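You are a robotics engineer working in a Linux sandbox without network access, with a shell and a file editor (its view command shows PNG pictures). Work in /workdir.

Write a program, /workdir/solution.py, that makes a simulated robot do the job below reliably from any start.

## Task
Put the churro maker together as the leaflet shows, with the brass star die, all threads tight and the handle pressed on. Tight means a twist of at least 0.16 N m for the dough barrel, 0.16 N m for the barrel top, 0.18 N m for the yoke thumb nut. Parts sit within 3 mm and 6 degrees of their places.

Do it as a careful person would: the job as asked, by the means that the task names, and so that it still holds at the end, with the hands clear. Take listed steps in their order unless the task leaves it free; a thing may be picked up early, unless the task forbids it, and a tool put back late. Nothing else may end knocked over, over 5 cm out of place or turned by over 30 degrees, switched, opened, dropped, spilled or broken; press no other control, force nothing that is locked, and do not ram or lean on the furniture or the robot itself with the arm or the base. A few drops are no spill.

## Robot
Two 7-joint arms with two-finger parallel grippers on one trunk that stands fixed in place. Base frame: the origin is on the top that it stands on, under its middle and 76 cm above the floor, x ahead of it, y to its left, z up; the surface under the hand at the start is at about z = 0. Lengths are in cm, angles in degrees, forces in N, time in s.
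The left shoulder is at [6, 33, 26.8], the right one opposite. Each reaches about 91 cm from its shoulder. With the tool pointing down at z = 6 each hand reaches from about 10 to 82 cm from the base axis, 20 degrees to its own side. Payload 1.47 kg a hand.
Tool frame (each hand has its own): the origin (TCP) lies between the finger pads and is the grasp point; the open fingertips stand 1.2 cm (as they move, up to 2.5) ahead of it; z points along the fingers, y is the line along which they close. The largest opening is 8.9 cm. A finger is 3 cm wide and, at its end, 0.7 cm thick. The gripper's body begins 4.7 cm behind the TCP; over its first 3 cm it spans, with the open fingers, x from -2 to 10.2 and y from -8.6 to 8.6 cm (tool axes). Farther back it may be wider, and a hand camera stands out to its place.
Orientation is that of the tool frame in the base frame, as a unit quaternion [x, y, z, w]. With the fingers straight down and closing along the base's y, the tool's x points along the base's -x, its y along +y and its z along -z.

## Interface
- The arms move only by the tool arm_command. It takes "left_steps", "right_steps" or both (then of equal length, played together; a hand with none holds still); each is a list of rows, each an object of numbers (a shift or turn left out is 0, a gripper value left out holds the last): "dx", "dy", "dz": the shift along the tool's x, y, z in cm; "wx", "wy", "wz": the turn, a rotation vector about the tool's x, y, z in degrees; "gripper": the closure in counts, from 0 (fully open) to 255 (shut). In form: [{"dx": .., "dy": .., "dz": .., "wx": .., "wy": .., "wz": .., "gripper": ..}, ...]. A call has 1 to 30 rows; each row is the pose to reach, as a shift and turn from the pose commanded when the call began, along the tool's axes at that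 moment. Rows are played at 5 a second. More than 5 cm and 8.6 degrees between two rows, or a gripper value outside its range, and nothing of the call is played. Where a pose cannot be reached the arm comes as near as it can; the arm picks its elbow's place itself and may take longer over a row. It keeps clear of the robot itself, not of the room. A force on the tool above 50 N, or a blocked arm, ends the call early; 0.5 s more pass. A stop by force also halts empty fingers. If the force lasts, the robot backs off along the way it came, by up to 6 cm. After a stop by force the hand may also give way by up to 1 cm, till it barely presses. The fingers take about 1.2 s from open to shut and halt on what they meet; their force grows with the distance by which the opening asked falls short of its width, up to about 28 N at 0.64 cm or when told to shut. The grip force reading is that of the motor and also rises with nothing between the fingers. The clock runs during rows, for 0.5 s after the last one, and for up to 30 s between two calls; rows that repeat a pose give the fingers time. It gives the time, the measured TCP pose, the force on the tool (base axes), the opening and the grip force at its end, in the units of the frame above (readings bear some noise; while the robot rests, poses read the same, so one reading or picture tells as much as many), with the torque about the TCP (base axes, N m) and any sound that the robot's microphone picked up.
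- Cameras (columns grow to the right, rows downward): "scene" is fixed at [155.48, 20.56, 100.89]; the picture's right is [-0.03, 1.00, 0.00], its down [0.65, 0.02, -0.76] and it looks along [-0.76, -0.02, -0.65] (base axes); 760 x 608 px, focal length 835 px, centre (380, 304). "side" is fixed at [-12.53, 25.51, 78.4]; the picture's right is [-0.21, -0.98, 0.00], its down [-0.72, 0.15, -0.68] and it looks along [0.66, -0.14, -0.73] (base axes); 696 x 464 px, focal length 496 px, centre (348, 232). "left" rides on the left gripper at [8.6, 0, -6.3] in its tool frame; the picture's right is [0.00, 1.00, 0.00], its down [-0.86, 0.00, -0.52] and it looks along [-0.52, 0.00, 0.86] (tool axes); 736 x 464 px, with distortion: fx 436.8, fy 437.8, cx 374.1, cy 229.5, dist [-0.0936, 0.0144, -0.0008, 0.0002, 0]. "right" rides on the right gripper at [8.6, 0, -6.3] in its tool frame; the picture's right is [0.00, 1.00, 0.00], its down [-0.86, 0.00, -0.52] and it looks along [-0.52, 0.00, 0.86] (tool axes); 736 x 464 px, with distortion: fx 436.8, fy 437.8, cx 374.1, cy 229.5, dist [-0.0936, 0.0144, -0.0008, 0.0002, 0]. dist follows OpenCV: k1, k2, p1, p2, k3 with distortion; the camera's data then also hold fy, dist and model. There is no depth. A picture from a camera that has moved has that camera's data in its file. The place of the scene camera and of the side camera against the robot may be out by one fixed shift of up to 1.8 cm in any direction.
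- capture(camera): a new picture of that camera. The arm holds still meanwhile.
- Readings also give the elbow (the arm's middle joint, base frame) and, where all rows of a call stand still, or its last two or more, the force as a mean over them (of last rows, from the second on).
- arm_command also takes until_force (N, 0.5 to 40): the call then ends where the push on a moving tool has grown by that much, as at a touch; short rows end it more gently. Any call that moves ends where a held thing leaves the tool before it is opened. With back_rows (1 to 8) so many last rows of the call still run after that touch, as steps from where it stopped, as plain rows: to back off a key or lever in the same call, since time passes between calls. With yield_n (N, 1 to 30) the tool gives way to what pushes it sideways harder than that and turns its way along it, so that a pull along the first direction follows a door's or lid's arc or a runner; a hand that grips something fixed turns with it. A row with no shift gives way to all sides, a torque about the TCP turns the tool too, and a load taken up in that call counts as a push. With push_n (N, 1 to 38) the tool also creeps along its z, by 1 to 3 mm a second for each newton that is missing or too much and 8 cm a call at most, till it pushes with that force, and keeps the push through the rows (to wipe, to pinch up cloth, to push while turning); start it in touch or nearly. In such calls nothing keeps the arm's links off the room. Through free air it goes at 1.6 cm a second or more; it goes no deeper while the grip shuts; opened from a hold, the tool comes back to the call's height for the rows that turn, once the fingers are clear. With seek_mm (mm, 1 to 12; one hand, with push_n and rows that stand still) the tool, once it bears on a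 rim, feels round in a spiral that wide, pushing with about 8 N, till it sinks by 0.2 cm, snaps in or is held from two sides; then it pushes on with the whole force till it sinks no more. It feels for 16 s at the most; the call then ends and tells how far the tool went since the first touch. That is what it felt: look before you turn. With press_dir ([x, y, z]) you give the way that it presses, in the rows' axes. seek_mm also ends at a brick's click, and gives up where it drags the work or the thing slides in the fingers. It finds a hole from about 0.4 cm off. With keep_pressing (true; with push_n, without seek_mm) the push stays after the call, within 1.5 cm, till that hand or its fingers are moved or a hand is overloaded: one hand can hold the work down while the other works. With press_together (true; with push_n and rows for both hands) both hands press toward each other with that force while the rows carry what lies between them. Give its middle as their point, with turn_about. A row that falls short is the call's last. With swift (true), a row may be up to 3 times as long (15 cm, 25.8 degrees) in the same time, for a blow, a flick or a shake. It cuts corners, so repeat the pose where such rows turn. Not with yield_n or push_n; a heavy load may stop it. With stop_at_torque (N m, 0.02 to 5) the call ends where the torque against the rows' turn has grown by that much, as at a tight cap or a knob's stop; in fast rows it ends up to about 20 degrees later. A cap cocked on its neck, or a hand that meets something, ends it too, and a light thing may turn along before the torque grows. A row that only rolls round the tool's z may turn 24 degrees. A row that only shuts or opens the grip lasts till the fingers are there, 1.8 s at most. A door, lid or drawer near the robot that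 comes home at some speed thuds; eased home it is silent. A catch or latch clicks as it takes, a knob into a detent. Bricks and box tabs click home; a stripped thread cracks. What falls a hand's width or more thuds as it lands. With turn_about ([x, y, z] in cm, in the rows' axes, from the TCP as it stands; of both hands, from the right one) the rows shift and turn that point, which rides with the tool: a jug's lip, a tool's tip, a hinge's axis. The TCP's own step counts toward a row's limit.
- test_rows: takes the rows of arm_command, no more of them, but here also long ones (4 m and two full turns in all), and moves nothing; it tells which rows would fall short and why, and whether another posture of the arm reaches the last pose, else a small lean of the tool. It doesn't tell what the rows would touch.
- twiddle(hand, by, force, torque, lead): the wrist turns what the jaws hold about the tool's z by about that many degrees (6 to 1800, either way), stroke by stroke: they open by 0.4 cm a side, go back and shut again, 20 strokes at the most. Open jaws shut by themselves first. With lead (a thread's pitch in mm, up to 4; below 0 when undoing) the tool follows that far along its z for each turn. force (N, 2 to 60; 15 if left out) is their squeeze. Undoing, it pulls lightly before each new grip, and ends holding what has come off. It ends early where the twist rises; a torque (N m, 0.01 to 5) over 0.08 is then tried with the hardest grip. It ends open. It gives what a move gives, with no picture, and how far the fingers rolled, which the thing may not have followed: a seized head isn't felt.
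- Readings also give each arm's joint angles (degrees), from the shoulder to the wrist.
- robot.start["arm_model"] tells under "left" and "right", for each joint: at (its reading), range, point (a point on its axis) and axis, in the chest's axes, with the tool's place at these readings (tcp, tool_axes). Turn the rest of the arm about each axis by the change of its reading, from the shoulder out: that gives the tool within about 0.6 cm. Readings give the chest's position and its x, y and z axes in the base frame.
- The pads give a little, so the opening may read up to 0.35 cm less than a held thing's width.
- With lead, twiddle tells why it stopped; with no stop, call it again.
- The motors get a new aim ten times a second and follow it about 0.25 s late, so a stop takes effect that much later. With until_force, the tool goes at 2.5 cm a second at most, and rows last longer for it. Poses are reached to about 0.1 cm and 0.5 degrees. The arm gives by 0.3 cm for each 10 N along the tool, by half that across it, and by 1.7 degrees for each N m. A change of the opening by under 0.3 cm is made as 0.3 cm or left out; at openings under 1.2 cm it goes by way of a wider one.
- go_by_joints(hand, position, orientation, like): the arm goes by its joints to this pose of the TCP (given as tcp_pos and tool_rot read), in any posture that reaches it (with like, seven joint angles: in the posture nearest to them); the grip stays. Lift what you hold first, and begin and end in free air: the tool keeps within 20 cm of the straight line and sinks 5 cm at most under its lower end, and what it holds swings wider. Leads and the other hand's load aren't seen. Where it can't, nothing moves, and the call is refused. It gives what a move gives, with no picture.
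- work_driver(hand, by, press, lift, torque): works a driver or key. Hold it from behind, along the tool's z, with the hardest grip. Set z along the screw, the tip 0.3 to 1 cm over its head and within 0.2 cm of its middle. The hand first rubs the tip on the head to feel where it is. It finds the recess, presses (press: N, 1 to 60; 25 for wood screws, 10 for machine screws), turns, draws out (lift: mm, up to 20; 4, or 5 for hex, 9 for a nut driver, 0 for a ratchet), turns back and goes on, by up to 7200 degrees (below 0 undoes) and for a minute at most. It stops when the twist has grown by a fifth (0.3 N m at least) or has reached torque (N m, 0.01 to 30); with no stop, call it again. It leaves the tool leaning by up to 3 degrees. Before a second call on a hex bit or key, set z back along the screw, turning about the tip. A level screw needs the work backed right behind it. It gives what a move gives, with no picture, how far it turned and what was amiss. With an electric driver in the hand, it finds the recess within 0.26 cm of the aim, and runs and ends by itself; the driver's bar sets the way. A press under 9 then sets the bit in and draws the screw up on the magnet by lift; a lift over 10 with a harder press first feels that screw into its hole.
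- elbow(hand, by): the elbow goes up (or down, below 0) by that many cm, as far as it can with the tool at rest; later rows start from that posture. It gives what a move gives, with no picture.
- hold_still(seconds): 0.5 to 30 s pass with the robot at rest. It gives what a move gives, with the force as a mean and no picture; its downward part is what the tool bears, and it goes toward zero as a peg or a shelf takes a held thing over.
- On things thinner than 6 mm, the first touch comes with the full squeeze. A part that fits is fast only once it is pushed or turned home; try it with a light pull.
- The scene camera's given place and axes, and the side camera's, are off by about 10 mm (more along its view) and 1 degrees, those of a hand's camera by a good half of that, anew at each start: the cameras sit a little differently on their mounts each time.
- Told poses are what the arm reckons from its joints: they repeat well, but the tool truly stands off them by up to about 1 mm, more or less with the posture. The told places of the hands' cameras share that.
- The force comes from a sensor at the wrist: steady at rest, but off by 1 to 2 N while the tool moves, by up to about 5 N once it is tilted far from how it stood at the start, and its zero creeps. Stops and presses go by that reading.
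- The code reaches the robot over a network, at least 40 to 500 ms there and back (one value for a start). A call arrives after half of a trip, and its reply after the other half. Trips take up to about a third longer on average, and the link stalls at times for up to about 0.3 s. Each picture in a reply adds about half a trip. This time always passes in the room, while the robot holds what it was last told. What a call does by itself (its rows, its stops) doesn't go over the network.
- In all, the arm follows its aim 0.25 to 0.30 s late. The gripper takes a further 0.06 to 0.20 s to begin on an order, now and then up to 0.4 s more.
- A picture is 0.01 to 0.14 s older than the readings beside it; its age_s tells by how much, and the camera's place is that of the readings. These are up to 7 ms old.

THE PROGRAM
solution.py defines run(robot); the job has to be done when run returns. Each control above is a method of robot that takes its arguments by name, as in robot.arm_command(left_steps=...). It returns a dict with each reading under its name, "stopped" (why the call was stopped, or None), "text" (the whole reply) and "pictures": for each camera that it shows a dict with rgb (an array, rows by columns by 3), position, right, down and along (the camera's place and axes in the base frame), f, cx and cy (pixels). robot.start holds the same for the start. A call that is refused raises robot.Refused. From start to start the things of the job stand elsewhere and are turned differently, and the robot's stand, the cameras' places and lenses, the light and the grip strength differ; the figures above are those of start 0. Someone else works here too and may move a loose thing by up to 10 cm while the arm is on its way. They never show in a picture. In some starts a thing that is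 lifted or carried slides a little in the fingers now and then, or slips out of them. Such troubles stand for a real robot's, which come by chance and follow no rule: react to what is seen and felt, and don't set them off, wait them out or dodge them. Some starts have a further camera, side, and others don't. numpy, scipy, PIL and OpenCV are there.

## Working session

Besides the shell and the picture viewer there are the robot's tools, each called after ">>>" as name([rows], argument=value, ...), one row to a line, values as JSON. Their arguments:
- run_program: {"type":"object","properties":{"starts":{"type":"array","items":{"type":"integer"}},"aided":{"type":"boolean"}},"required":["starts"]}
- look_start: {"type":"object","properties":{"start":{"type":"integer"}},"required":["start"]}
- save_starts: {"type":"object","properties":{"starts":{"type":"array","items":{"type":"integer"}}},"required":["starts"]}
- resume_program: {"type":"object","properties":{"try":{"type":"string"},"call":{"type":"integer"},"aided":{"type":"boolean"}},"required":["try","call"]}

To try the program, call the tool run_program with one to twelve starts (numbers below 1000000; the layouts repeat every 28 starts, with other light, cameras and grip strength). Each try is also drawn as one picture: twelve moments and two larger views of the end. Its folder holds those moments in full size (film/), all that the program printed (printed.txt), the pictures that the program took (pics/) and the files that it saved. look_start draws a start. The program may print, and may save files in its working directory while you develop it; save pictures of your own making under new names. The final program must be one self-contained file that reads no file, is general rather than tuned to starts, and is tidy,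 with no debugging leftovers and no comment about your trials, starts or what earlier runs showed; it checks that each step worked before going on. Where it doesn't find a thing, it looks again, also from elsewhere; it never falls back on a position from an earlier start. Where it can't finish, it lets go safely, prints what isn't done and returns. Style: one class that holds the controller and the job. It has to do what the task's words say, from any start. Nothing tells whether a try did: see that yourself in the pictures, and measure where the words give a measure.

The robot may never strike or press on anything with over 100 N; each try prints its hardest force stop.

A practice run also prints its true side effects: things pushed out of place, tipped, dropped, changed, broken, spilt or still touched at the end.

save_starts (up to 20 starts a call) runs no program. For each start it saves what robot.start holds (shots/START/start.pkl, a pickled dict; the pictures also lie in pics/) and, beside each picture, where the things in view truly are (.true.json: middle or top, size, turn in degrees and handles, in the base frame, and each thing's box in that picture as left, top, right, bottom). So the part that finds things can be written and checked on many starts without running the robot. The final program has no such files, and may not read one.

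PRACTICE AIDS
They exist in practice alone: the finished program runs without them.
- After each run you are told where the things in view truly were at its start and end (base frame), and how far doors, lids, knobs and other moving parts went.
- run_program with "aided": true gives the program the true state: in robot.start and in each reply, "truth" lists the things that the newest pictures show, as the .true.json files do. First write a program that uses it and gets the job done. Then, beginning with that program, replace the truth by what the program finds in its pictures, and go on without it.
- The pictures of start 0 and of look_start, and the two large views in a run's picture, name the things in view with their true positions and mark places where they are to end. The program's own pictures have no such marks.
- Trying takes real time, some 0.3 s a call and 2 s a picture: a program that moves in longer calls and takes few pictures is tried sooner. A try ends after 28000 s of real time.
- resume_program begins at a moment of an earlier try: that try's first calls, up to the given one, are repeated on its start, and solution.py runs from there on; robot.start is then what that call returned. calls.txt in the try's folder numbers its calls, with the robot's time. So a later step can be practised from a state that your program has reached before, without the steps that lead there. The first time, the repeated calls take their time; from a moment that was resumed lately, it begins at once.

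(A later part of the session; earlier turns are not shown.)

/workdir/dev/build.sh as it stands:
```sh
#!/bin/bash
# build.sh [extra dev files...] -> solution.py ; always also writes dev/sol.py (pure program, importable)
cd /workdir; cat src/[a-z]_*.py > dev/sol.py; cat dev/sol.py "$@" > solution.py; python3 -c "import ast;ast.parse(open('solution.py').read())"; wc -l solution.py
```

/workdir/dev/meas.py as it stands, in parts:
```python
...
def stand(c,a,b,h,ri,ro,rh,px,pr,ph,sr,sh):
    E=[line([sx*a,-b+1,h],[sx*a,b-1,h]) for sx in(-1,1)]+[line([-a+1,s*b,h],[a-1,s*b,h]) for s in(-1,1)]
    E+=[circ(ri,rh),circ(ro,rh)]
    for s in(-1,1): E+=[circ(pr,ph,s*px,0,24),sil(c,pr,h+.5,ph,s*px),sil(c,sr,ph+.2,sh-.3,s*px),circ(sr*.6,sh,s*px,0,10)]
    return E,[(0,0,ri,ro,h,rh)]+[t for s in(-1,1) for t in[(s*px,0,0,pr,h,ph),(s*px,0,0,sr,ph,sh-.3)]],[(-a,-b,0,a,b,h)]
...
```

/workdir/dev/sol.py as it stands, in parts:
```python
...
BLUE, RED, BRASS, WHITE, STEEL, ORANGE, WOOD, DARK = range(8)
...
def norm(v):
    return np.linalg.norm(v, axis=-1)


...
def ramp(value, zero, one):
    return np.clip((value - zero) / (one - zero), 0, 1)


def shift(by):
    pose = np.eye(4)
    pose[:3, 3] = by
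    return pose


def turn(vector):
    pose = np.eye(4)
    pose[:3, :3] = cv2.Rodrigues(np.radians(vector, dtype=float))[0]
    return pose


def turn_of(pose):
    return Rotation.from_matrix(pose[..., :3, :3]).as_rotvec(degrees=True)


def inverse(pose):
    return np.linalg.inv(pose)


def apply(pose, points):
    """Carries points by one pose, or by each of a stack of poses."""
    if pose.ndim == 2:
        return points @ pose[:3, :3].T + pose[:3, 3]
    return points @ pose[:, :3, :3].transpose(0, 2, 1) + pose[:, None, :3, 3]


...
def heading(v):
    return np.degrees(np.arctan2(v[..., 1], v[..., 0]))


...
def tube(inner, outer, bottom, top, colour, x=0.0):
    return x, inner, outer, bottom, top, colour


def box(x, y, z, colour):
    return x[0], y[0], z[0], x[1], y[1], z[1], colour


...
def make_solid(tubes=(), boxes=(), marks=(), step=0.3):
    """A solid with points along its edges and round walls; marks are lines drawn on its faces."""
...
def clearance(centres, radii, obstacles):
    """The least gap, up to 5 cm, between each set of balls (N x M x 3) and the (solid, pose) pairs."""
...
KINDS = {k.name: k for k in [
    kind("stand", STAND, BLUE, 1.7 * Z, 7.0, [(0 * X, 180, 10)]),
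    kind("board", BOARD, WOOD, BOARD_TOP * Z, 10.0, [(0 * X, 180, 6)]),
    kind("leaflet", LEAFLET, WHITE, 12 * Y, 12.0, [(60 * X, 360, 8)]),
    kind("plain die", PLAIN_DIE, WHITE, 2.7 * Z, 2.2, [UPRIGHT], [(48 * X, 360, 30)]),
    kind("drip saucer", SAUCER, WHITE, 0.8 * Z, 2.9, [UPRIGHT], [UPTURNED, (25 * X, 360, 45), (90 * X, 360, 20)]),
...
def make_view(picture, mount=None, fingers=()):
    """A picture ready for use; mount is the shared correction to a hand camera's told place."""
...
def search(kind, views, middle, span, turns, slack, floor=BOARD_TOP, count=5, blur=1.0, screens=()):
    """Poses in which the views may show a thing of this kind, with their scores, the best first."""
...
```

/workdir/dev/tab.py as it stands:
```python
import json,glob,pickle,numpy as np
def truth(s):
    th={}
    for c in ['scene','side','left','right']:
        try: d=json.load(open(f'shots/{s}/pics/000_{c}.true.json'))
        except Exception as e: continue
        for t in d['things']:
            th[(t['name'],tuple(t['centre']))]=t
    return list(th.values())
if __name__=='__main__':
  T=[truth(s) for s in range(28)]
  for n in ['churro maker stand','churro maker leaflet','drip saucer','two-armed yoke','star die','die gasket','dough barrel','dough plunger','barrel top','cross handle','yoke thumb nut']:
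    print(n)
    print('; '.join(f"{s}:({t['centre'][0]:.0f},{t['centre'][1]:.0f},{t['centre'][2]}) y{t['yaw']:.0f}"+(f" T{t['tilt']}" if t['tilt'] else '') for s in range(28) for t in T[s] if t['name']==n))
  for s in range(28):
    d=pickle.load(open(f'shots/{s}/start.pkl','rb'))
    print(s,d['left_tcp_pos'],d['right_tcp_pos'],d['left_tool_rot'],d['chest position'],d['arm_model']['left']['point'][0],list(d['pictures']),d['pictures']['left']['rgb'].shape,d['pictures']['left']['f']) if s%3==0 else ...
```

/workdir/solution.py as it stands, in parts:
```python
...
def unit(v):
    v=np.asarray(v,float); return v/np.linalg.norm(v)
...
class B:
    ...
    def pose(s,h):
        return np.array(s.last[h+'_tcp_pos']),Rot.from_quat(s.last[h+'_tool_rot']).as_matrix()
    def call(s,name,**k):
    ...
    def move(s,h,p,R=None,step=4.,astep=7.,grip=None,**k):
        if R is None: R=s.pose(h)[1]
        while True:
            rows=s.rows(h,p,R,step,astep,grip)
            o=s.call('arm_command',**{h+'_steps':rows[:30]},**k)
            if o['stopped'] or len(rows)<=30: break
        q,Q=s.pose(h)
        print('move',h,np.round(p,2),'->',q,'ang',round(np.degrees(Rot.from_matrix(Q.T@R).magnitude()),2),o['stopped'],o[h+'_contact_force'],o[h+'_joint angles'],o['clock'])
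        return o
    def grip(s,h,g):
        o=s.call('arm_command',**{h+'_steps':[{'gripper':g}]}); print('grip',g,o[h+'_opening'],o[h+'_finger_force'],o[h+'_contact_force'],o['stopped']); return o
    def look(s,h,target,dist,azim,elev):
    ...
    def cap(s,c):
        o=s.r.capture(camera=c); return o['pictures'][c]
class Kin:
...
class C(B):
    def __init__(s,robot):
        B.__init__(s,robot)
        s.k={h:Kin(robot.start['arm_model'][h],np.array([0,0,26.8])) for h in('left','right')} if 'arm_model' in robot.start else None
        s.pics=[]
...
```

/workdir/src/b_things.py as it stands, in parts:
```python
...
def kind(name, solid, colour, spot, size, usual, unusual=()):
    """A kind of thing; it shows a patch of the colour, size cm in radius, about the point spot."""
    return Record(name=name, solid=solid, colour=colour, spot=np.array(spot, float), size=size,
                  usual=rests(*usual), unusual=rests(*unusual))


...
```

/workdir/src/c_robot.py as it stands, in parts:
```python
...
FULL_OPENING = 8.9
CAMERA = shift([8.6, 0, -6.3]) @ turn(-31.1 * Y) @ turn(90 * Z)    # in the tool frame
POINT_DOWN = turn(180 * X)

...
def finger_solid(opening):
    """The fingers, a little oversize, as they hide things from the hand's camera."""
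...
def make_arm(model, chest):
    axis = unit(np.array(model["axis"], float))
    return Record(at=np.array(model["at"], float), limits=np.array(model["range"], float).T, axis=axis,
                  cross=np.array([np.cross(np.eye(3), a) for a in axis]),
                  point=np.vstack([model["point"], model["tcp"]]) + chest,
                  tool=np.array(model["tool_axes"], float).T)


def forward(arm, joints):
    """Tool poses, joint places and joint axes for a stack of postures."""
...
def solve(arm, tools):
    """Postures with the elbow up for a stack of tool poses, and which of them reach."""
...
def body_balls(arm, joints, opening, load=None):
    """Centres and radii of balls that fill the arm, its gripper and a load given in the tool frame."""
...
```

```bash
cd /workdir && cat > src/f_motion.py <<'E'

# ---------------------------------------------------------------- the controller and the job

HANDS = ("left", "right")
TABLE = make_solid(boxes=[box((-200, 200), (-200, 200), (-50, 0), DARK)], step=50)
POLE = make_solid([tube(0, 5.5, 0, 8, DARK), tube(0, 2.5, 8, 100, DARK, -1)],
                  [box((-12, 8), (-4, 4), (8, 13), DARK)], step=5)
ARM_FOOT = make_solid([tube(0, 6.5, 0, 1.5, WHITE), tube(0, 5.0, 1.5, 19, WHITE)], step=5)
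IDLE_ARM = make_solid([tube(0, 10, 19, 40, WHITE)], [box((-18, 42), (-9, 9), (38, 85), WHITE)], step=10)
UNSEEN_HEIGHT = 26.0    # nothing on the table stands taller than the leaflet
LOOSE = [2, 2, 0.7, 12, 12, 20]    # how far a fit may stray: shifts along, then turns about x, y, z
LEVEL = [2, 2, 0.05, 0.1, 0.1, 10]


class ChurroAssembler:
    def __init__(self, robot):
        self.robot = robot
        self.state = robot.start
        chest = np.array(robot.start["chest position"])
        self.arms = {hand: make_arm(robot.start["arm_model"][hand], chest) for hand in HANDS}
        self.mounts = {}
        self.hand = "left"
        self.things = []
        self.stand = None
        self.held = None
        self.unseen_height = UNSEEN_HEIGHT
        self.overviews = []

    # ------------------------------------------------------------ readings and plain moves

    @property
    def arm(self):
        return self.arms[self.hand]

    @property
    def tool(self):
        pose = shift(self.reading("tcp_pos"))
        pose[:3, :3] = Rotation.from_quat(self.reading("tool_rot")).as_matrix()
        return pose

    def reading(self, name):
        return np.array(self.state[f"{self.hand}_{name}"], float)

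    def command(self, control, **arguments):
        """Calls a control and tells why it stopped early, if it did."""
        self.state = getattr(self.robot, control)(**arguments)
        stopped = self.state["stopped"] or ""
        if self.held and ("left the tool" in stopped or self.reading("opening") < self.held.least_opening):
            thing, self.held = self.held.thing, None
            thing.pose[:2, 3], thing.lost = self.tool[:2, 3], True
            raise RuntimeError(f"the {thing.kind.name} slipped out of the fingers")
        return stopped

    def play(self, rows, **options):
        return self.command("arm_command", **{f"{self.hand}_steps": rows}, **options)

    def glide(self, target, step=2.0, opening=None, **options):
        """Moves the tool along a straight line, step cm to the row."""
        while True:
            change = inverse(self.tool) @ target
            values = np.r_[change[:3, 3], turn_of(change)]
            count = int(max(norm(values[:3]) / step, norm(values[3:]) / 7)) + 1
            rows = [make_row(values * (i + 1) / count, opening) for i in range(count)]
            stopped = self.play(rows[:30], **options)
            if stopped or count <= 30:
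                return stopped

    def set_opening(self, opening):
        self.play([make_row(opening=opening)])

    def look(self):
        """A view from the working hand's camera, once that has come to rest."""
        expected = (self.tool @ CAMERA)[:3, 3]
        for _ in range(3):
            picture = self.robot.capture(camera=self.hand)["pictures"][self.hand]
            if norm(picture["position"] - expected) < 0.2:
                break
            self.command("hold_still", seconds=0.5)
            expected = np.array(picture["position"])
        fingers = [(finger_solid(self.reading("opening")), self.tool)]
        return make_view(picture, self.mounts.get(self.hand), fingers)

    # ------------------------------------------------------------ ways that keep clear

    def obstacles(self, without=None):
        other = next(hand for hand in HANDS if hand != self.hand)
        shoulder = self.arms[other].point[0] * [1, 1, 0]
        facing = turn(heading(np.array(self.state[f"{other}_tcp_pos"]) - shoulder) * Z)
        return ([(TABLE, shift(self.unseen_height * Z)), (POLE, np.eye(4)), (IDLE_ARM, shift(shoulder) @ facing)]
                + [(ARM_FOOT, shift(arm.point[0] * [1, 1, 0])) for arm in self.arms.values()]
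                + self.solids(without))

    def solids(self, without=None):
        """The things that rest somewhere known, as (solid, pose) pairs."""
        return [(thing.kind.solid, thing.pose) for thing in self.things
                if not (thing is without or thing.lost or self.held and thing is self.held.thing)]

    def gaps(self, joints, opening=None):
        """The room left around the arm and what it holds, in each of these postures."""
        load = load_balls(self.held.thing.kind.solid, self.held.pose) if self.held else None
        opening = float(self.reading("opening")) if opening is None else opening
        return clearance(*body_balls(self.arm, joints, opening, load), self.obstacles())

    def raised(self, tool, heights):
        """Postures above a tool pose, drawn in toward the shoulder or out from it where they must be."""
        inward = unit((self.arm.point[0] - tool[:3, 3]) * [1, 1, 0])
        draws = (0, 2, -2, 5, -5, 9, -9, 14)
        poses = [shift(max(z - tool[2, 3], 0) * Z + draw * inward) @ tool for z, draw in product(heights, draws)]
        joints, reached = solve(self.arm, np.array(poses))
        return [each[ok][0] if ok.any() else None
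                for each, ok in zip(joints.reshape(len(heights), -1, 7), reached.reshape(len(heights), -1))]

    def way_to(self, goal):
        """The lowest chain of postures to goal that keeps clear of everything."""
        start = self.reading("joint angles")
        ends = forward(self.arm, np.array([start, goal]))[0]
        end_gaps = self.gaps(np.array([start, goal]))
        heights = np.arange(ends[:, 2, 3].min() + 3, 46, 3.5)
        ways = [[goal]]
        for up, down in zip(self.raised(ends[0], heights), self.raised(ends[1], heights)):
            ways += [[up, goal], [down, goal], [up, down, goal]]
        best, most = None, -np.inf
        for way in (w for w in ways if all(posture is not None for posture in w)):
            joints = np.vstack([np.linspace(a, b, int((abs(b - a) / JOINT_STEP).max()) + 2)
                                for a, b in zip([start] + way, way)])
            places = forward(self.arm, joints)[0][:, None, :3, 3]
            wanted = np.minimum((end_gaps - 0.1 + 0.15 * norm(places - ends[:, :3, 3])).min(1), 1.8)
            spare = (self.gaps(joints) - wanted).min()
            if spare >= 0:
                return way
            if spare > most:
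                best, most = way, spare
        if most < -1.0:
            raise RuntimeError("there is no clear way")
        return best

    def swing(self, goal, splits=2):
        start = self.reading("joint angles")
        if abs(goal - start).max() < 0.5:
            return
        tool = forward(self.arm, goal[None])[0][0]
        try:
            stopped = self.command("go_by_joints", hand=self.hand, position=tool[:3, 3].tolist(), like=goal.tolist(),
                                   orientation=Rotation.from_matrix(tool[:3, :3]).as_quat().tolist())
        except self.robot.Refused:
            if not splits:
                raise RuntimeError("the arm refused a move") from None
            self.swing((start + goal) / 2, splits - 1)
            return self.swing(goal, splits - 1)
        if stopped:
            raise RuntimeError(f"a move was stopped: {stopped}")

    def travel(self, target):
        joints, reached = solve(self.arm, target[None])
        if not reached[0]:
            raise RuntimeError("a pose is out of reach")
        for posture in self.way_to(joints[0]):
            self.swing(posture)

    def effort(self, joints):
        """A cost for each posture: the way there, and how awkward it is."""
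        way = (abs(joints - self.reading("joint angles")) / JOINT_STEP).max(1) / 60
        return way + awkwardness(joints)

    def park(self):
        """Takes the working hand up and aside."""
        facing = turn((35 if self.hand == "left" else -60) * Z)
        roll = turn(np.clip(self.reading("joint angles")[6], -140, 140) * self.arm.axis[0, 2] * Z)
        self.travel(shift(self.arm.point[0] * [1, 1, 0]) @ facing @ shift([30, 0, 40]) @ POINT_DOWN @ roll)

    def use_hand(self, hand):
        if hand != self.hand:
            self.park()
            self.hand = hand
        if hand not in self.mounts:
            self.calibrate([30, 16])

E
cat >> src/c_robot.py <<'E'

def load_balls(solid, pose):
    """Balls that stand for a solid held in this pose."""
    balls = [(*point, 0.1) for point in solid.cloud[::len(solid.cloud) // 60 + 1]]
    for x, _, outer, bottom, top, _ in solid.tubes:
        balls += [(x, 0, z, outer) for z in np.arange(bottom + outer, top - outer, outer)]
    balls = np.array(balls)
    return np.c_[apply(pose, balls[:, :3]), balls[:, 3]]


def awkwardness(joints):
    """A cost for a stretched or folded arm and for a twisted, straight or wound-up wrist."""
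    return (ramp(joints[:, 3], 60, 30) + ramp(joints[:, 3], 155, 175) + ramp(joints[:, 1], -25, -45)
            + abs(joints[:, 4]) / 90 + ramp(joints[:, 5], 25, 0) + ramp(abs(joints[:, 6]), 130, 170))


def make_row(values=(), opening=None):
    row = dict(zip(("dx", "dy", "dz", "wx", "wy", "wz"), map(float, values)))
    if opening is not None:
        row["gripper"] = float(255 * ramp(opening, FULL_OPENING, 0))
    return row

E
sed -i 's/^POINT_DOWN = turn(180 \* X)/POINT_DOWN = turn(180 * X)\nJOINT_STEP = np.array([1.5, 1.5, 2, 2, 3, 3, 7])    # each moves some part of the hand by about 1.5 cm/' src/c_robot.py
cat > src/g_survey.py <<'E'
    # ------------------------------------------------------------ finding the things

    def add_thing(self, name, pose):
        self.things.append(Record(kind=KINDS[name], pose=pose, lost=False, fitted=False, failed_grasps=[]))
        return self.things[-1]

    def named(self, name):
        return [thing for thing in self.things if thing.kind.name == name]

    def raise_hands(self):
        for self.hand in HANDS:
            self.glide(shift(max(36 - self.tool[2, 3], 0) * Z) @ self.tool, 3.0)
        for self.hand in HANDS[::-1]:
            self.park()

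    def calibrate(self, distances, views=()):
        """Finds how the hand's camera truly sits, by rolling it about the line of sight to the stand."""
        first = not self.mounts or self.hand == next(iter(self.mounts))
        mount = self.mounts.setdefault(self.hand, np.eye(4))
        views = list(views)
        for away in distances:
            middle = self.stand.pose[:3, 3]
            facing = shift(middle) @ turn(heading(middle - self.arm.point[0]) * Z)
            rolls = np.array([-120, 0, 120]) * (1 if self.reading("joint angles")[6] * self.arm.axis[0, 2] < 0 else -1)
            for more, lean in product((0, 8, 16, 24), (0, 15, 30, 45)):
                tools = np.array([facing @ turn(-lean * Y) @ shift((away + more) * Z) @ POINT_DOWN @ turn(roll * Z)
                                  for roll in rolls])
                joints, reached = solve(self.arm, tools)
                if reached.all() and joints[0, 3] > 50 and self.gaps(joints).min() > 1.5:
                    break
            for tool in tools:
                self.travel(tool)
                views.append(self.look())
        return views

    def scout(self, points, height, most):
        """Looks at points on the table from above till each has been seen from two places."""
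        middle = points.mean(0)
        span = norm(points - middle).max()
        offsets = np.linspace(-0.7, 0.7, 5) * max(span, 16)
        tools = np.array([shift([middle[0] + x, middle[1] + y, height]) @ turn(a * Z) @ turn(-lean * Y) @ POINT_DOWN
                          for x, y, a, lean in product(offsets, offsets, range(0, 360, 40), (10, 28))])
        joints, reached = solve(self.arm, tools)
        reached[reached] = self.gaps(joints[reached]) > 2
        tools, joints = tools[reached], joints[reached]
        eyes = (tools @ CAMERA)[:, :3, 3]
        x, y, depth = apply(inverse(tools @ CAMERA), points).transpose(2, 0, 1)
        steep = unit(eyes[:, None] - points)[..., 2]
        worth = (abs(x) < 0.75 * depth) * (y > -0.46 * depth) * (y < 0.22 * depth) * ramp(steep, 0.5, 0.85)
        views, wanted, fresh = [], np.full(len(points), 2.0), np.ones(len(tools), bool)
        while fresh.any() and len(views) < most and (len(views) < 2 or wanted.mean() > 0.25):
            gain = np.minimum(worth, wanted) @ (1 + wanted) / len(points) - 0.2 * self.effort(joints)
            best = np.argmax(np.where(fresh, gain, -np.inf))
            self.travel(tools[best])
            views.append(self.look())
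            wanted = np.maximum(wanted - worth[best], 0)
            fresh &= norm(eyes - eyes[best]) > 9
        return views

E
cat > dev/rec.py <<'E'


# ======================= DEV HARNESS (not part of the program)
import pickle as _pk, sys as _sys, time as _time, traceback as _tb
class Recorder:
    def __init__(s,robot):
        s.robot=robot; s.start=robot.start; s.Refused=robot.Refused; s.log=[('start',{},s.pack(robot.start))]; s.truth={}; s.upd(robot.start); s.t0=_time.time(); s.clock=0; s.part=0; s.size=0; s.n=0
    def upd(s,o):
        T={}
        for t in o.get('truth') or []: T.setdefault(t['name'],[]).append(t)
        s.truth.update(T)
    def pack(s,o):
        o=dict(o); o['pictures']={k:dict(p,rgb=cv2.imencode('.png',np.ascontiguousarray(p['rgb']))[1]) for k,p in (o.get('pictures') or {}).items()}; return o
    def __getattr__(s,name):
        def call(**k):
            s.n+=1
            try: o=getattr(s.robot,name)(**k)
            except s.Refused as e: s.log.append((name,k,str(e))); print(f'  #{s.n} REFUSED',name,e); raise
            s.log.append((name,k,s.pack(o))); s.upd(o); s.clock=o.get('clock',s.clock)
            if name=='capture':
                s.size+=1; print(f'  #{s.n} capture',k['camera'])
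                if s.size>=35: s.save()
            else:
                h=k.get('hand') or ('left' if 'left_steps' in k else 'right'); heard=[l for l in o['text'].split('\n') if 'heard' in l or 'short' in l]
                print(f"  #{s.n} {name[:3]} {h[0]} t{s.clock:.0f} p{o[h+'_tcp_pos']} q{[round(a) for a in o[h+'_joint angles']]} F{o[h+'_contact_force']} Tz{o[h+'_torque'][2]} w{o[h+'_opening']}/{o[h+'_finger_force']}".replace(', ',','),(o['stopped'] or '')[:32],*heard)
            return o
        return call
    def save(s):
        _pk.dump(s.log,open(f'rec{s.part:02d}.pkl','wb')); s.log=[]; s.part+=1; s.size=0
def recorded(fn):
    def run(robot):
        np.set_printoptions(precision=2,suppress=True,linewidth=190)
        out=_sys.stdout; _sys.stdout=open('log.txt','w',buffering=1); r=Recorder(robot)
        try: fn(r)
        except Exception: _tb.print_exc(file=_sys.stdout)
        finally:
            r.save(); print('END sim',round(r.clock),'real',round(_time.time()-r.t0),'cpu',round(_time.process_time()),'calls',r.n); _sys.stdout.close(); _sys.stdout=out
            print(''.join([l[:160] for l in open('log.txt') if not l.startswith(' ')][-14:]))
    return run
E
cat > dev/e2.py <<'E'
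@recorded
def run(robot):
    c=ChurroAssembler(robot); c.raise_hands()
    v=make_view(robot.capture(camera='scene')['pictures']['scene']); mid=np.array([45,15,0]); k=KINDS['stand']
    c.stand=c.add_thing('stand',search(k,[v],mid,65,k.usual,LEVEL,0.,4,1.5)[0][1]); k=KINDS['board']; B=[]
    for a,p in search(k,[v],c.stand.pose[:3,3],40,k.usual,LEVEL,0.,4,1.5):
        if len(B)<2 and all(norm((p-b)[:3,3])>20 for b in B): B.append(p)
    c.calibrate([30])
    for b in B: c.scout(apply(b,np.array(list(product(np.linspace(-15,15,7),np.linspace(-22,22,9),[1])))),32,3)
    for n,name in(('churro maker leaflet','leaflet'),):
        t=robot.truth[n][0]; c.add_thing(name,shift(t['centre'])@turn(t['yaw']*Z)@shift([0,-8.5,-13])@turn(60*X))
    c.unseen_height=8
    c.calibrate([18])
    c.use_hand('right')
E
dev/build.sh dev/rec.py dev/e2.py
cat > dev/mock.py <<'E'
from u import *
class Mock:
    class Refused(Exception): pass
    def __init__(s,n):
        s.start=start(n); s.start['truth']=truth(n); s.arms={h:make_arm(s.start['arm_model'][h],np.array([0,0,26.8])) for h in HANDS}
        s.q={h:np.array(s.start[h+'_joint angles']) for h in HANDS}; s.w={h:8.88 for h in HANDS}; s.T={h:forward(s.arms[h],s.q[h][None])[0][0] for h in HANDS}; s.clock=0
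    def reply(s,stopped=None,text=''):
        o=dict(stopped=stopped,text=text,clock=s.clock,pictures={})
        for h in HANDS:
            o.update({h+'_tcp_pos':s.T[h][:3,3].round(2).tolist(),h+'_tool_rot':Rotation.from_matrix(s.T[h][:3,:3]).as_quat().tolist(),h+'_joint angles':s.q[h].round(1).tolist(),h+'_opening':round(s.w[h],2),h+'_finger_force':0,h+'_contact_force':[0,0,0],h+'_torque':[0,0,0]})
        return o
    def go_by_joints(s,hand,position,orientation,like):
        s.clock+=1+(abs(np.array(like)-s.q[hand])).max()/50; s.q[hand]=np.array(like); s.T[hand]=forward(s.arms[hand],s.q[hand][None])[0][0]; return s.reply()
    def hold_still(s,seconds): return s.reply()
    def arm_command(s,left_steps=None,right_steps=None,**k):
        h,rows=('left',left_steps) if left_steps else('right',right_steps); r=rows[-1]; s.clock+=.8+.2*len(rows); assert len(rows)<=30
        s.T[h]=s.T[h]@shift([r.get(a,0) for a in('dx','dy','dz')])@turn(np.array([r.get(a,0) for a in('wx','wy','wz')]))
        q,ok=solve(s.arms[h],s.T[h][None]); s.q[h]=q[0]
        if not ok[0] and abs(q[0,6])<166: print('   mock: rows out of reach',s.T[h][:3,3])
        for r in rows:
            if 'gripper' in r: s.w[h]=8.9*(1-r['gripper']/255)
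        return s.reply()
    def capture(s,camera):
        p=dict(s.start['pictures'][camera])
        if camera in HANDS: E=s.T[camera]@CAMERA; p.update(right=E[:3,0],down=E[:3,1],along=E[:3,2],position=E[:3,3])
        return dict(pictures={camera:p},text='')
E
mkdir -p /tmp/w && cat > /tmp/t.py <<'E'
import sys; sys.path.insert(0,'/workdir/dev'); sys.path.insert(0,'/workdir')
from mock import *
import solution
for s in (0,12,7):
    m=Mock(s); os.chdir('/tmp/w'); solution.run(m); 
    if s==0: print(open('log.txt').read())
    os.chdir('/workdir')
E
python3 /tmp/t.py
```

```text
933 solution.py
END sim 60 real 1 cpu 2 calls 42

  #1 arm l t1 p[51.47,33.84,36.0] q[-1,-4,0,100,0,84,179] F[0,0,0] Tz0 w8.88/0 
  #2 arm r t2 p[38.43,-7.8,36.0] q[38,-13,0,109,0,84,-142] F[0,0,0] Tz0 w8.88/0 
  #3 go_ r t5 p[21.0,-58.98,40.0] q[-60,-32,0,118,0,94,-140] F[0,0,0] Tz0 w8.88/0 
  #4 go_ l t7 p[30.57,50.21,40.0] q[-35,-32,0,118,0,94,140] F[0,0,0] Tz0 w8.88/0 
  #5 capture scene
  #6 go_ l t9 p[50.42,8.33,29.93] q[29,6,0,98,0,76,120] F[0,0,0] Tz0 w8.88/0 
  #7 capture left
  #8 go_ l t13 p[50.42,8.33,29.93] q[29,6,0,98,0,76,0] F[0,0,0] Tz0 w8.88/0 
  #9 capture left
  #10 go_ l t16 p[50.42,8.33,29.93] q[29,6,0,98,0,76,-120] F[0,0,0] Tz0 w8.88/0 
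  #11 capture left
  #12 go_ l t21 p[35.32,-2.78,32.0] q[56,-3,0,105,-10,79,98] F[0,0,0] Tz0 w8.88/0 
  #13 capture left
  #14 go_ l t23 p[26.0,6.54,32.0] q[59,-28,1,128,-10,81,101] F[0,0,0] Tz0 w8.88/0 
  #15 capture left
  #16 go_ l t24 p[16.68,-2.78,32.0] q[79,-17,0,118,-9,83,120] F[0,0,0] Tz0 w8.88/0 
  #17 capture left
  #18 go_ l t27 p[69.38,37.68,32.0] q[-2,26,0,69,-6,77,39] F[0,0,0] Tz0 w8.88/0 
  #19 capture left
  #20 go_ l t28 p[69.38,28.36,32.0] q[7,28,0,67,-7,79,48] F[0,0,0] Tz0 w8.88/0 
  #21 capture left
  #22 go_ l t30 p[69.38,19.04,32.0] q[14,14,0,95,-9,44,19] F[0,0,0] Tz0 w8.88/0 
  #23 capture left
  #24 go_ l t33 p[50.42,8.33,17.93] q[29,10,0,113,0,57,120] F[0,0,0] Tz0 w8.88/0 
  #25 capture left
  #26 go_ l t36 p[50.42,8.33,17.93] q[29,10,0,113,0,57,0] F[0,0,0] Tz0 w8.88/0 
  #27 capture left
  #28 go_ l t40 p[50.42,8.33,17.93] q[29,10,0,113,0,57,-120] F[0,0,0] Tz0 w8.88/0 
  #29 capture left
  #30 go_ l t42 p[30.57,50.21,40.0] q[-35,-32,0,118,0,94,-120] F[0,0,0] Tz0 w8.88/0 
  #31 go_ r t45 p[50.42,8.33,29.93] q[43,28,0,68,0,84,-120] F[0,0,0] Tz0 w8.88/0 
  #32 capture right
  #33 go_ r t48 p[50.42,8.33,29.93] q[43,28,0,68,0,84,0] F[0,0,0] Tz0 w8.88/0 
  #34 capture right
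  #35 go_ r t52 p[50.42,8.33,29.93] q[43,28,0,68,0,84,120] F[0,0,0] Tz0 w8.88/0 
  #36 capture right
  #37 go_ r t53 p[50.42,8.33,15.93] q[43,30,0,88,0,62,120] F[0,0,0] Tz0 w8.88/0 
  #38 capture right
  #39 go_ r t57 p[50.42,8.33,15.93] q[43,30,0,88,0,62,0] F[0,0,0] Tz0 w8.88/0 
  #40 capture right
  #41 go_ r t60 p[50.42,8.33,15.93] q[43,30,0,88,0,62,-120] F[0,0,0] Tz0 w8.88/0 
  #42 capture right
END sim 60 real 1 cpu 2 calls 42

END sim 58 real 1 cpu 3 calls 42

END sim 57 real 1 cpu 5 calls 42
```

>>> run_program(starts=[29,31,32,37,40,44,45,49,50,55], aided=true)

```text
start 29: the program ran to its end; ended at 73 s after 42 calls; force stops 0; side effects: none; picture: runs/009_start29/film.png
truly, at the start (base frame, cm): churro maker stand middle [53.3, 36.5, 4.4], turned 32.0 degrees; drip saucer middle [39.3, 23.2, 1.7], turned 55.0 degrees; two-armed yoke middle [22.3, 26.5, 1.8], turned 146.0 degrees; star die middle [46.4, 3.6, 1.6], turned 105.0 degrees; die gasket middle [33.6, 15.0, 1.9], turned 55.0 degrees; dough plunger middle [71.5, 56.5, 8.2], turned -165.0 degrees; yoke thumb nut middle [55.0, 72.7, 2.0], turned 12.0 degrees; yoke thumb nut middle [66.6, 73.6, 2.0], turned -140.0 degrees; dough barrel middle [54.7, 64.3, 6.4], turned 55.0 degrees; barrel top middle [79.9, 72.4, 1.1], turned -95.0 degrees; cross handle middle [64.9, 64.2, 2.0], turned -133.0 degrees; plain die middle [47.5, 17.5, 2.6], turned 55.0 degrees; churro die board middle [35.6, 19.7, 1.2], turned 55.0 degrees; churro maker leaflet middle [27.2, 68.5, 13.3], turned 45.0 degrees
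truly, at the end (base frame, cm): churro maker stand middle [53.3, 36.5, 4.4], turned 32.0 degrees; drip saucer middle [39.3, 23.2, 1.7], turned 55.0 degrees; two-armed yoke middle [22.3, 26.5, 1.8], turned 146.0 degrees; star die middle [46.4, 3.6, 1.6], turned 105.0 degrees; die gasket middle [33.6, 15.0, 1.9], turned 55.0 degrees; dough plunger middle [71.5, 56.5, 8.2], turned -165.0 degrees; yoke thumb nut middle [55.0, 72.7, 2.0], turned 12.0 degrees; yoke thumb nut middle [66.6, 73.6, 2.0], turned -140.0 degrees; dough barrel middle [54.7, 64.3, 6.4], turned 55.0 degrees; barrel top middle [79.9, 72.4, 1.1], turned -95.0 degrees; cross handle middle [64.9, 64.2, 2.0], turned -133.0 degrees; plain die middle [47.5, 17.5, 2.6], turned 55.0 degrees; churro die board middle [35.6, 19.7, 1.2], turned 55.0 degrees; churro maker leaflet middle [27.2, 68.5, 13.3], turned 45.0 degrees; churro barrel board middle [65.5, 62.3, 0.7], turned 55.0 degrees
END sim 72 real 72 cpu 2 calls 42

start 31: the program ran to its end; ended at 60 s after 42 calls; force stops 0; side effects: none; picture: runs/009_start31/film.png
truly, at the start (base frame, cm): churro maker stand middle [51.5, 16.0, 4.4], turned 36.0 degrees; drip saucer middle [34.0, 1.1, 1.7], turned 36.0 degrees; two-armed yoke middle [16.0, 7.0, 1.8], turned -138.0 degrees; star die middle [22.2, -15.1, 1.6], turned 131.0 degrees; die gasket middle [25.9, -4.7, 1.9], turned 36.0 degrees; dough plunger middle [74.6, 45.7, 7.3], turned 44.0 degrees; yoke thumb nut middle [52.8, 37.5, 1.1], turned -143.0 degrees; yoke thumb nut middle [71.6, 22.7, 2.0], turned -49.0 degrees; dough barrel middle [62.1, 34.9, 6.4], turned 36.0 degrees; barrel top middle [79.3, 29.4, 2.0], turned 162.0 degrees; cross handle middle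 [86.4, 22.8, 2.0], turned 33.0 degrees; churro maker leaflet middle [37.4, 45.8, 13.3], turned 33.0 degrees; plain die middle [39.9, -7.0, 2.6], turned 36.0 degrees; churro die board middle [29.4, -1.0, 1.2], turned 36.0 degrees
truly, at the end (base frame, cm): churro maker stand middle [51.5, 16.0, 4.4], turned 36.0 degrees; drip saucer middle [34.0, 1.1, 1.7], turned 36.0 degrees; two-armed yoke middle [16.0, 7.0, 1.8], turned -138.0 degrees; star die middle [22.2, -15.1, 1.6], turned 131.0 degrees; die gasket middle [25.9, -4.7, 1.9], turned 36.0 degrees; dough plunger middle [74.6, 45.7, 7.3], turned 44.0 degrees; yoke thumb nut middle [52.8, 37.5, 1.1], turned -143.0 degrees; yoke thumb nut middle [71.6, 22.7, 2.0], turned -49.0 degrees; dough barrel middle [62.1, 34.9, 6.4], turned 36.0 degrees; barrel top middle [79.3, 29.4, 2.0], turned 162.0 degrees; cross handle middle [86.4, 22.8, 2.0], turned 33.0 degrees; churro barrel board middle [71.6, 29.4, 0.7], turned 36.0 degrees; plain die middle [39.9, -7.0, 2.6], turned 36.0 degrees; churro die board middle [29.4, -1.0, 1.2], turned 36.0 degrees; churro maker leaflet middle [37.4, 45.8, 13.3], turned 33.0 degrees
END sim 60 real 65 cpu 2 calls 42

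start 32: the program ran to its end; ended at 61 s after 44 calls; force stops 0; side effects: none; picture: runs/009_start32/film.png
truly, at the start (base frame, cm): churro maker stand middle [43.8, 30.7, 4.4], turned 41.0 degrees; drip saucer middle [32.6, 15.8, 1.7], turned 56.0 degrees; two-armed yoke middle [14.8, 19.2, 1.8], turned 173.0 degrees; star die middle [43.0, 0.0, 1.6], turned 84.0 degrees; die gasket middle [27.1, 7.5, 1.9], turned 56.0 degrees; dough plunger middle [55.7, 68.5, 8.2], turned 172.0 degrees; yoke thumb nut middle [62.4, 41.9, 2.0], turned 50.0 degrees; yoke thumb nut middle [55.5, 61.6, 2.0], turned -86.0 degrees; dough barrel middle [48.5, 55.8, 3.6], turned -44.0 degrees; barrel top middle [59.0, 51.0, 2.0], turned -10.0 degrees; cross handle middle [65.0, 64.0, 1.7], turned -43.0 degrees; churro maker leaflet middle [20.9, 61.2, 13.3], turned 56.0 degrees; plain die middle [41.0, 10.3, 2.6], turned 56.0 degrees; churro die board middle [29.0, 12.2, 1.2], turned 56.0 degrees; churro barrel board middle [57.9, 55.5, 0.7], turned 56.0 degrees
truly, at the end (base frame, cm): churro maker stand middle [43.8, 30.7, 4.4], turned 41.0 degrees; drip saucer middle [32.6, 15.8, 1.7], turned 56.0 degrees; two-armed yoke middle [14.8, 19.2, 1.8], turned 173.0 degrees; star die middle [43.0, 0.0, 1.6], turned 84.0 degrees; die gasket middle [27.1, 7.5, 1.9], turned 56.0 degrees; dough plunger middle [55.7, 68.5, 8.2], turned 172.0 degrees; yoke thumb nut middle [62.4, 41.9, 2.0], turned 50.0 degrees; yoke thumb nut middle [55.5, 61.6, 2.0], turned -86.0 degrees; dough barrel middle [48.5, 55.8, 3.6], turned -44.0 degrees; barrel top middle [59.0, 51.0, 2.0], turned -10.0 degrees; cross handle middle [65.0, 64.0, 1.7], turned -43.0 degrees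; plain die middle [41.0, 10.3, 2.6], turned 56.0 degrees; churro die board middle [29.0, 12.2, 1.2], turned 56.0 degrees; churro maker leaflet middle [20.9, 61.2, 13.3], turned 56.0 degrees; churro barrel board middle [57.9, 55.5, 0.7], turned 56.0 degrees
truly, parts that move: capper bell slides from 0 (shut) to 20 (open) mm: -0 at the start, -0 to -0 on the way, -0 at the end
END sim 61 real 66 cpu 2 calls 44

start 37: the program ran to its end; ended at 67 s after 42 calls; force stops 0; side effects: none; picture: runs/009_start37/film.png
truly, at the start (base frame, cm): churro maker stand middle [46.3, 24.4, 4.4], turned 46.0 degrees; drip saucer middle [22.0, 23.7, 1.7], turned 4.0 degrees; two-armed yoke middle [15.1, 8.0, 1.8], turned -162.0 degrees; star die middle [34.4, -7.9, 2.5], turned 93.0 degrees; die gasket middle [24.6, 2.2, 1.9], turned 46.0 degrees; dough plunger middle [73.0, 64.3, 0.9], turned -43.0 degrees; yoke thumb nut middle [66.6, 28.8, 2.0], turned -129.0 degrees; yoke thumb nut middle [78.7, 42.6, 2.0], turned 66.0 degrees; dough barrel middle [53.9, 50.6, 3.6], turned -92.0 degrees; barrel top middle [65.4, 48.2, 2.0], turned 20.0 degrees; cross handle middle [72.7, 35.4, 2.0], turned -42.0 degrees; churro maker leaflet middle [30.3, 53.9, 13.3], turned 46.0 degrees; plain die middle [38.8, 2.4, 2.6], turned 46.0 degrees; churro die board middle [27.4, 6.5, 1.2], turned 46.0 degrees; churro barrel board middle [63.7, 43.7, 0.7], turned 46.0 degrees
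truly, at the end (base frame, cm): churro maker stand middle [46.3, 24.4, 4.4], turned 46.0 degrees; drip saucer middle [22.0, 23.7, 1.7], turned 4.0 degrees; two-armed yoke middle [15.1, 8.0, 1.8], turned -162.0 degrees; star die middle [34.4, -7.9, 2.5], turned 93.0 degrees; die gasket middle [24.6, 2.2, 1.9], turned 46.0 degrees; dough plunger middle [73.0, 64.3, 0.9], turned -43.0 degrees; yoke thumb nut middle [66.6, 28.8, 2.0], turned -129.0 degrees; yoke thumb nut middle [78.7, 42.6, 2.0], turned 66.0 degrees; dough barrel middle [53.9, 50.6, 3.6], turned -92.0 degrees; barrel top middle [65.4, 48.2, 2.0], turned 20.0 degrees; cross handle middle [72.7, 35.4, 2.0], turned -42.0 degrees; plain die middle [38.8, 2.4, 2.6], turned 46.0 degrees; churro die board middle [27.4, 6.5, 1.2], turned 46.0 degrees; churro maker leaflet middle [30.3, 53.9, 13.3], turned 46.0 degrees; churro barrel board middle [63.7, 43.7, 0.7], turned 46.0 degrees
END sim 66 real 69 cpu 2 calls 42

start 40: the program ran to its end; ended at 62 s after 42 calls; force stops 0; side effects: none; picture: runs/009_start40/film.png
truly, at the start (base frame, cm): churro maker stand middle [46.1, -11.9, 4.4], turned 66.0 degrees; drip saucer middle [44.5, -30.8, 1.7], turned 77.0 degrees; two-armed yoke middle [35.1, -33.8, 1.8], turned 77.0 degrees; star die middle [37.0, -48.4, 1.6], turned -24.0 degrees; die gasket middle [42.3, -40.6, 1.9], turned 77.0 degrees; dough plunger middle [59.5, 27.8, 7.3], turned -128.0 degrees; yoke thumb nut middle [39.1, 20.5, 2.0], turned 129.0 degrees; yoke thumb nut middle [66.5, 9.8, 2.0], turned 162.0 degrees; dough barrel middle [43.2, 13.1, 6.4], turned 77.0 degrees; barrel top middle [57.2, 17.2, 2.0], turned 167.0 degrees; cross handle middle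 [51.1, 31.7, 1.6], turned -111.0 degrees; churro maker leaflet middle [20.1, 5.5, 13.3], turned 78.0 degrees; churro barrel board middle [54.0, 15.2, 0.7], turned 77.0 degrees; churro die board middle [42.4, -35.5, 1.2], turned 77.0 degrees; plain die middle [54.3, -33.0, 2.6], turned 77.0 degrees
truly, at the end (base frame, cm): churro maker stand middle [46.1, -11.9, 4.4], turned 66.0 degrees; drip saucer middle [44.5, -30.8, 1.7], turned 77.0 degrees; two-armed yoke middle [35.1, -33.8, 1.8], turned 77.0 degrees; star die middle [37.0, -48.4, 1.6], turned -24.0 degrees; die gasket middle [42.3, -40.6, 1.9], turned 77.0 degrees; dough plunger middle [59.5, 27.8, 7.3], turned -128.0 degrees; yoke thumb nut middle [39.1, 20.5, 2.0], turned 129.0 degrees; yoke thumb nut middle [66.5, 9.8, 2.0], turned 162.0 degrees; dough barrel middle [43.2, 13.1, 6.4], turned 77.0 degrees; barrel top middle [57.2, 17.2, 2.0], turned 167.0 degrees; cross handle middle [51.1, 31.7, 1.6], turned -111.0 degrees; plain die middle [54.3, -33.0, 2.6], turned 77.0 degrees; churro die board middle [42.4, -35.5, 1.2], turned 77.0 degrees; churro maker leaflet middle [20.1, 5.5, 13.3], turned 78.0 degrees; churro barrel board middle [54.0, 15.2, 0.7], turned 77.0 degrees
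END sim 62 real 65 cpu 2 calls 42

start 44: the program ran to its end; ended at 68 s after 50 calls; force stops 0; side effects: none; picture: runs/009_start44/film.png
truly, at the start (base frame, cm): churro maker stand middle [54.9, 0.3, 4.4], turned 58.0 degrees; drip saucer middle [36.9, -12.1, 1.7], turned 48.0 degrees; two-armed yoke middle [24.3, -25.7, 0.9], turned -43.0 degrees; star die middle [35.5, -23.5, 2.5], turned 38.0 degrees; die gasket middle [30.1, -19.5, 1.9], turned 48.0 degrees; dough plunger middle [86.5, 32.7, 1.1], turned -10.0 degrees; yoke thumb nut middle [81.6, 12.1, 1.1], turned -129.0 degrees; yoke thumb nut middle [71.4, 41.7, 1.1], turned -1.0 degrees; dough barrel middle [57.1, 28.9, 3.6], turned 31.0 degrees; barrel top middle [74.0, 12.6, 2.0], turned 40.0 degrees; cross handle middle [67.9, 18.6, 2.0], turned -109.0 degrees; churro maker leaflet middle [31.5, 33.4, 13.3], turned 45.0 degrees; plain die middle [44.3, -18.8, 2.6], turned 48.0 degrees; churro barrel board middle [67.8, 23.3, 0.7], turned 48.0 degrees; churro die board middle [32.8, -15.1, 1.2], turned 48.0 degrees
truly, at the end (base frame, cm): churro maker stand middle [54.9, 0.3, 4.4], turned 58.0 degrees; drip saucer middle [36.9, -12.1, 1.7], turned 48.0 degrees; two-armed yoke middle [24.3, -25.7, 0.9], turned -43.0 degrees; star die middle [35.5, -23.5, 2.5], turned 38.0 degrees; die gasket middle [30.1, -19.5, 1.9], turned 48.0 degrees; dough plunger middle [86.5, 32.7, 1.1], turned -10.0 degrees; yoke thumb nut middle [81.6, 12.1, 1.1], turned -129.0 degrees; yoke thumb nut middle [71.4, 41.7, 1.1], turned -1.0 degrees; dough barrel middle [57.1, 28.9, 3.6], turned 31.0 degrees; barrel top middle [74.0, 12.6, 2.0], turned 40.0 degrees; cross handle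 middle [67.9, 18.6, 2.0], turned -109.0 degrees; churro barrel board middle [67.8, 23.3, 0.7], turned 48.0 degrees; plain die middle [44.3, -18.8, 2.6], turned 48.0 degrees; churro die board middle [32.8, -15.1, 1.2], turned 48.0 degrees; churro maker leaflet middle [32.0, 33.0, 13.3], turned 47.0 degrees
END sim 68 real 73 cpu 2 calls 50

start 45: the program ran to its end; ended at 69 s after 42 calls; force stops 0; side effects: none; picture: runs/009_start45/film.png
truly, at the start (base frame, cm): churro maker stand middle [51.4, 12.1, 4.4], turned 35.0 degrees; drip saucer middle [34.4, 3.5, 1.7], turned 39.0 degrees; two-armed yoke middle [20.4, 5.7, 1.8], turned -130.0 degrees; star die middle [33.8, -13.7, 2.5], turned -142.0 degrees; die gasket middle [26.6, -2.7, 1.9], turned 39.0 degrees; dough plunger middle [65.4, 32.6, 8.2], turned 133.0 degrees; yoke thumb nut middle [73.7, 19.6, 2.0], turned 107.0 degrees; yoke thumb nut middle [75.1, 48.4, 1.2], turned 126.0 degrees; dough barrel middle [79.1, 34.8, 3.5], turned 42.0 degrees; barrel top middle [82.8, 26.6, 2.0], turned 59.0 degrees; cross handle middle [76.1, 41.4, 2.0], turned -156.0 degrees; plain die middle [40.7, -4.3, 2.6], turned 39.0 degrees; churro die board middle [29.9, 1.2, 1.2], turned 39.0 degrees; churro maker leaflet middle [35.4, 48.9, 13.3], turned 40.0 degrees
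truly, at the end (base frame, cm): churro maker stand middle [51.4, 12.1, 4.4], turned 35.0 degrees; drip saucer middle [34.4, 3.5, 1.7], turned 39.0 degrees; two-armed yoke middle [20.4, 5.7, 1.8], turned -130.0 degrees; star die middle [33.8, -13.7, 2.5], turned -142.0 degrees; die gasket middle [26.6, -2.7, 1.9], turned 39.0 degrees; dough plunger middle [65.4, 32.6, 8.2], turned 133.0 degrees; yoke thumb nut middle [73.7, 19.6, 2.0], turned 107.0 degrees; yoke thumb nut middle [75.1, 48.4, 1.2], turned 126.0 degrees; dough barrel middle [79.1, 34.8, 3.5], turned 42.0 degrees; barrel top middle [82.8, 26.6, 2.0], turned 59.0 degrees; cross handle middle [76.1, 41.4, 2.0], turned -156.0 degrees; plain die middle [40.7, -4.3, 2.6], turned 39.0 degrees; churro die board middle [29.9, 1.2, 1.2], turned 39.0 degrees; churro maker leaflet middle [35.4, 48.9, 13.3], turned 40.0 degrees; churro barrel board middle [70.4, 33.8, 0.7], turned 39.0 degrees
END sim 69 real 70 cpu 2 calls 42

start 49: the program ran to its end; ended at 79 s after 46 calls; force stops 0; side effects: none; picture: runs/009_start49/film.png
truly, at the start (base frame, cm): churro maker stand middle [45.2, 32.5, 4.4], turned 64.0 degrees; drip saucer middle [34.5, 13.2, 1.7], turned 54.0 degrees; two-armed yoke middle [20.5, 0.7, 0.9], turned -35.0 degrees; star die middle [17.5, 19.5, 2.5], turned 19.0 degrees; die gasket middle [28.6, 5.2, 1.9], turned 54.0 degrees; dough plunger middle [59.8, 63.6, 8.2], turned 59.0 degrees; yoke thumb nut middle [72.8, 37.8, 1.1], turned 106.0 degrees; yoke thumb nut middle [78.6, 44.2, 1.2], turned 55.0 degrees; dough barrel middle [47.1, 56.8, 3.6], turned 175.0 degrees; barrel top middle [78.1, 55.5, 1.5], turned -165.0 degrees; cross handle middle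 [63.8, 52.6, 2.0], turned -98.0 degrees; churro maker leaflet middle [24.9, 57.1, 13.3], turned 57.0 degrees; plain die middle [42.6, 7.3, 2.6], turned 54.0 degrees; churro die board middle [30.8, 9.8, 1.2], turned 54.0 degrees; churro barrel board middle [61.5, 51.7, 0.7], turned 54.0 degrees
truly, at the end (base frame, cm): churro maker stand middle [45.2, 32.5, 4.4], turned 64.0 degrees; drip saucer middle [34.5, 13.2, 1.7], turned 54.0 degrees; two-armed yoke middle [20.5, 0.7, 0.9], turned -35.0 degrees; star die middle [17.5, 19.5, 2.5], turned 19.0 degrees; die gasket middle [28.6, 5.2, 1.9], turned 54.0 degrees; dough plunger middle [59.8, 63.6, 8.2], turned 59.0 degrees; yoke thumb nut middle [72.8, 37.8, 1.1], turned 106.0 degrees; yoke thumb nut middle [78.6, 44.2, 1.2], turned 55.0 degrees; dough barrel middle [47.1, 56.8, 3.6], turned 175.0 degrees; barrel top middle [78.1, 55.5, 1.5], turned -165.0 degrees; cross handle middle [63.8, 52.6, 2.0], turned -98.0 degrees; plain die middle [42.6, 7.3, 2.6], turned 54.0 degrees; churro die board middle [30.8, 9.8, 1.2], turned 54.0 degrees; churro barrel board middle [61.5, 51.7, 0.7], turned 54.0 degrees; churro maker leaflet middle [24.9, 57.1, 13.3], turned 57.0 degrees
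END sim 78 real 78 cpu 2 calls 46

start 50: the program ran to its end; ended at 71 s after 42 calls; force stops 0; side effects: none; picture: runs/009_start50/film.png
truly, at the start (base frame, cm): churro maker stand middle [49.3, -9.6, 4.4], turned 95.0 degrees; drip saucer middle [44.8, -28.4, 1.7], turned 79.0 degrees; two-armed yoke middle [35.5, -31.7, 1.8], turned 79.0 degrees; star die middle [25.2, -27.4, 1.6], turned 62.0 degrees; die gasket middle [42.9, -38.2, 1.9], turned 79.0 degrees; dough plunger middle [54.8, 21.1, 8.2], turned -162.0 degrees; yoke thumb nut middle [39.8, 32.6, 1.1], turned 148.0 degrees; yoke thumb nut middle [59.5, 12.0, 2.0], turned 173.0 degrees; dough barrel middle [43.2, 16.4, 3.6], turned 4.0 degrees; barrel top middle [61.3, 27.6, 1.7], turned 72.0 degrees; cross handle middle [69.9, 13.5, 1.7], turned -91.0 degrees; plain die middle [54.6, -30.3, 2.6], turned 79.0 degrees; churro die board middle [42.9, -33.1, 1.2], turned 79.0 degrees; churro maker leaflet middle [18.2, 7.0, 13.3], turned 78.0 degrees; churro barrel board middle [52.9, 17.9, 0.7], turned 79.0 degrees
truly, at the end (base frame, cm): churro maker stand middle [49.3, -9.6, 4.4], turned 95.0 degrees; drip saucer middle [44.8, -28.4, 1.7], turned 79.0 degrees; two-armed yoke middle [35.5, -31.7, 1.8], turned 79.0 degrees; star die middle [25.2, -27.4, 1.6], turned 62.0 degrees; die gasket middle [42.9, -38.2, 1.9], turned 79.0 degrees; dough plunger middle [54.8, 21.1, 8.2], turned -162.0 degrees; yoke thumb nut middle [39.8, 32.6, 1.1], turned 148.0 degrees; yoke thumb nut middle [59.5, 12.0, 2.0], turned 173.0 degrees; dough barrel middle [43.2, 16.4, 3.6], turned 4.0 degrees; barrel top middle [61.3, 27.6, 1.7], turned 72.0 degrees; cross handle middle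 [69.9, 13.5, 1.7], turned -91.0 degrees; plain die middle [54.6, -30.3, 2.6], turned 79.0 degrees; churro die board middle [42.9, -33.1, 1.2], turned 79.0 degrees; churro barrel board middle [52.9, 17.9, 0.7], turned 79.0 degrees; churro maker leaflet middle [18.2, 7.0, 13.3], turned 78.0 degrees
truly, parts that move: capper bell slides from 0 (shut) to 20 (open) mm: -0 at the start, -0 to -0 on the way, -0 at the end
END sim 71 real 70 cpu 2 calls 42

start 55: the program ran to its end; ended at 71 s after 42 calls; force stops 0; side effects: none; picture: runs/009_start55/film.png
truly, at the start (base frame, cm): churro maker stand middle [46.7, 34.8, 4.4], turned 52.0 degrees; drip saucer middle [35.5, 20.4, 1.7], turned 54.0 degrees; two-armed yoke middle [23.4, 1.4, 0.9], turned 158.0 degrees; star die middle [45.4, 5.2, 1.6], turned 161.0 degrees; die gasket middle [29.6, 12.3, 1.9], turned 54.0 degrees; dough plunger middle [82.6, 69.0, 1.0], turned -2.0 degrees; yoke thumb nut middle [68.7, 45.8, 2.0], turned 60.0 degrees; yoke thumb nut middle [64.9, 57.2, 2.0], turned 2.0 degrees; dough barrel middle [54.9, 63.8, 3.6], turned -5.0 degrees; barrel top middle [58.6, 74.6, 1.9], turned 159.0 degrees; cross handle middle [71.3, 65.4, 1.9], turned -126.0 degrees; plain die middle [43.6, 14.5, 2.6], turned 54.0 degrees; churro maker leaflet middle [23.3, 66.7, 13.3], turned 55.0 degrees; churro die board middle [31.7, 17.0, 1.2], turned 54.0 degrees; churro barrel board middle [62.3, 59.0, 0.7], turned 54.0 degrees
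truly, at the end (base frame, cm): churro maker stand middle [46.7, 34.8, 4.4], turned 52.0 degrees; drip saucer middle [35.5, 20.4, 1.7], turned 54.0 degrees; two-armed yoke middle [23.4, 1.4, 0.9], turned 158.0 degrees; star die middle [45.4, 5.2, 1.6], turned 161.0 degrees; die gasket middle [29.6, 12.3, 1.9], turned 54.0 degrees; dough plunger middle [82.6, 69.0, 1.0], turned -2.0 degrees; yoke thumb nut middle [68.7, 45.8, 2.0], turned 60.0 degrees; yoke thumb nut middle [64.9, 57.2, 2.0], turned 2.0 degrees; dough barrel middle [54.9, 63.8, 3.6], turned -5.0 degrees; barrel top middle [58.6, 74.6, 1.9], turned 159.0 degrees; cross handle middle [71.3, 65.4, 1.9], turned -126.0 degrees; plain die middle [43.6, 14.5, 2.6], turned 54.0 degrees; churro die board middle [31.7, 17.0, 1.2], turned 54.0 degrees; churro barrel board middle [62.3, 59.0, 0.7], turned 54.0 degrees; churro maker leaflet middle [23.3, 66.7, 13.3], turned 55.0 degrees
END sim 70 real 70 cpu 2 calls 42
```

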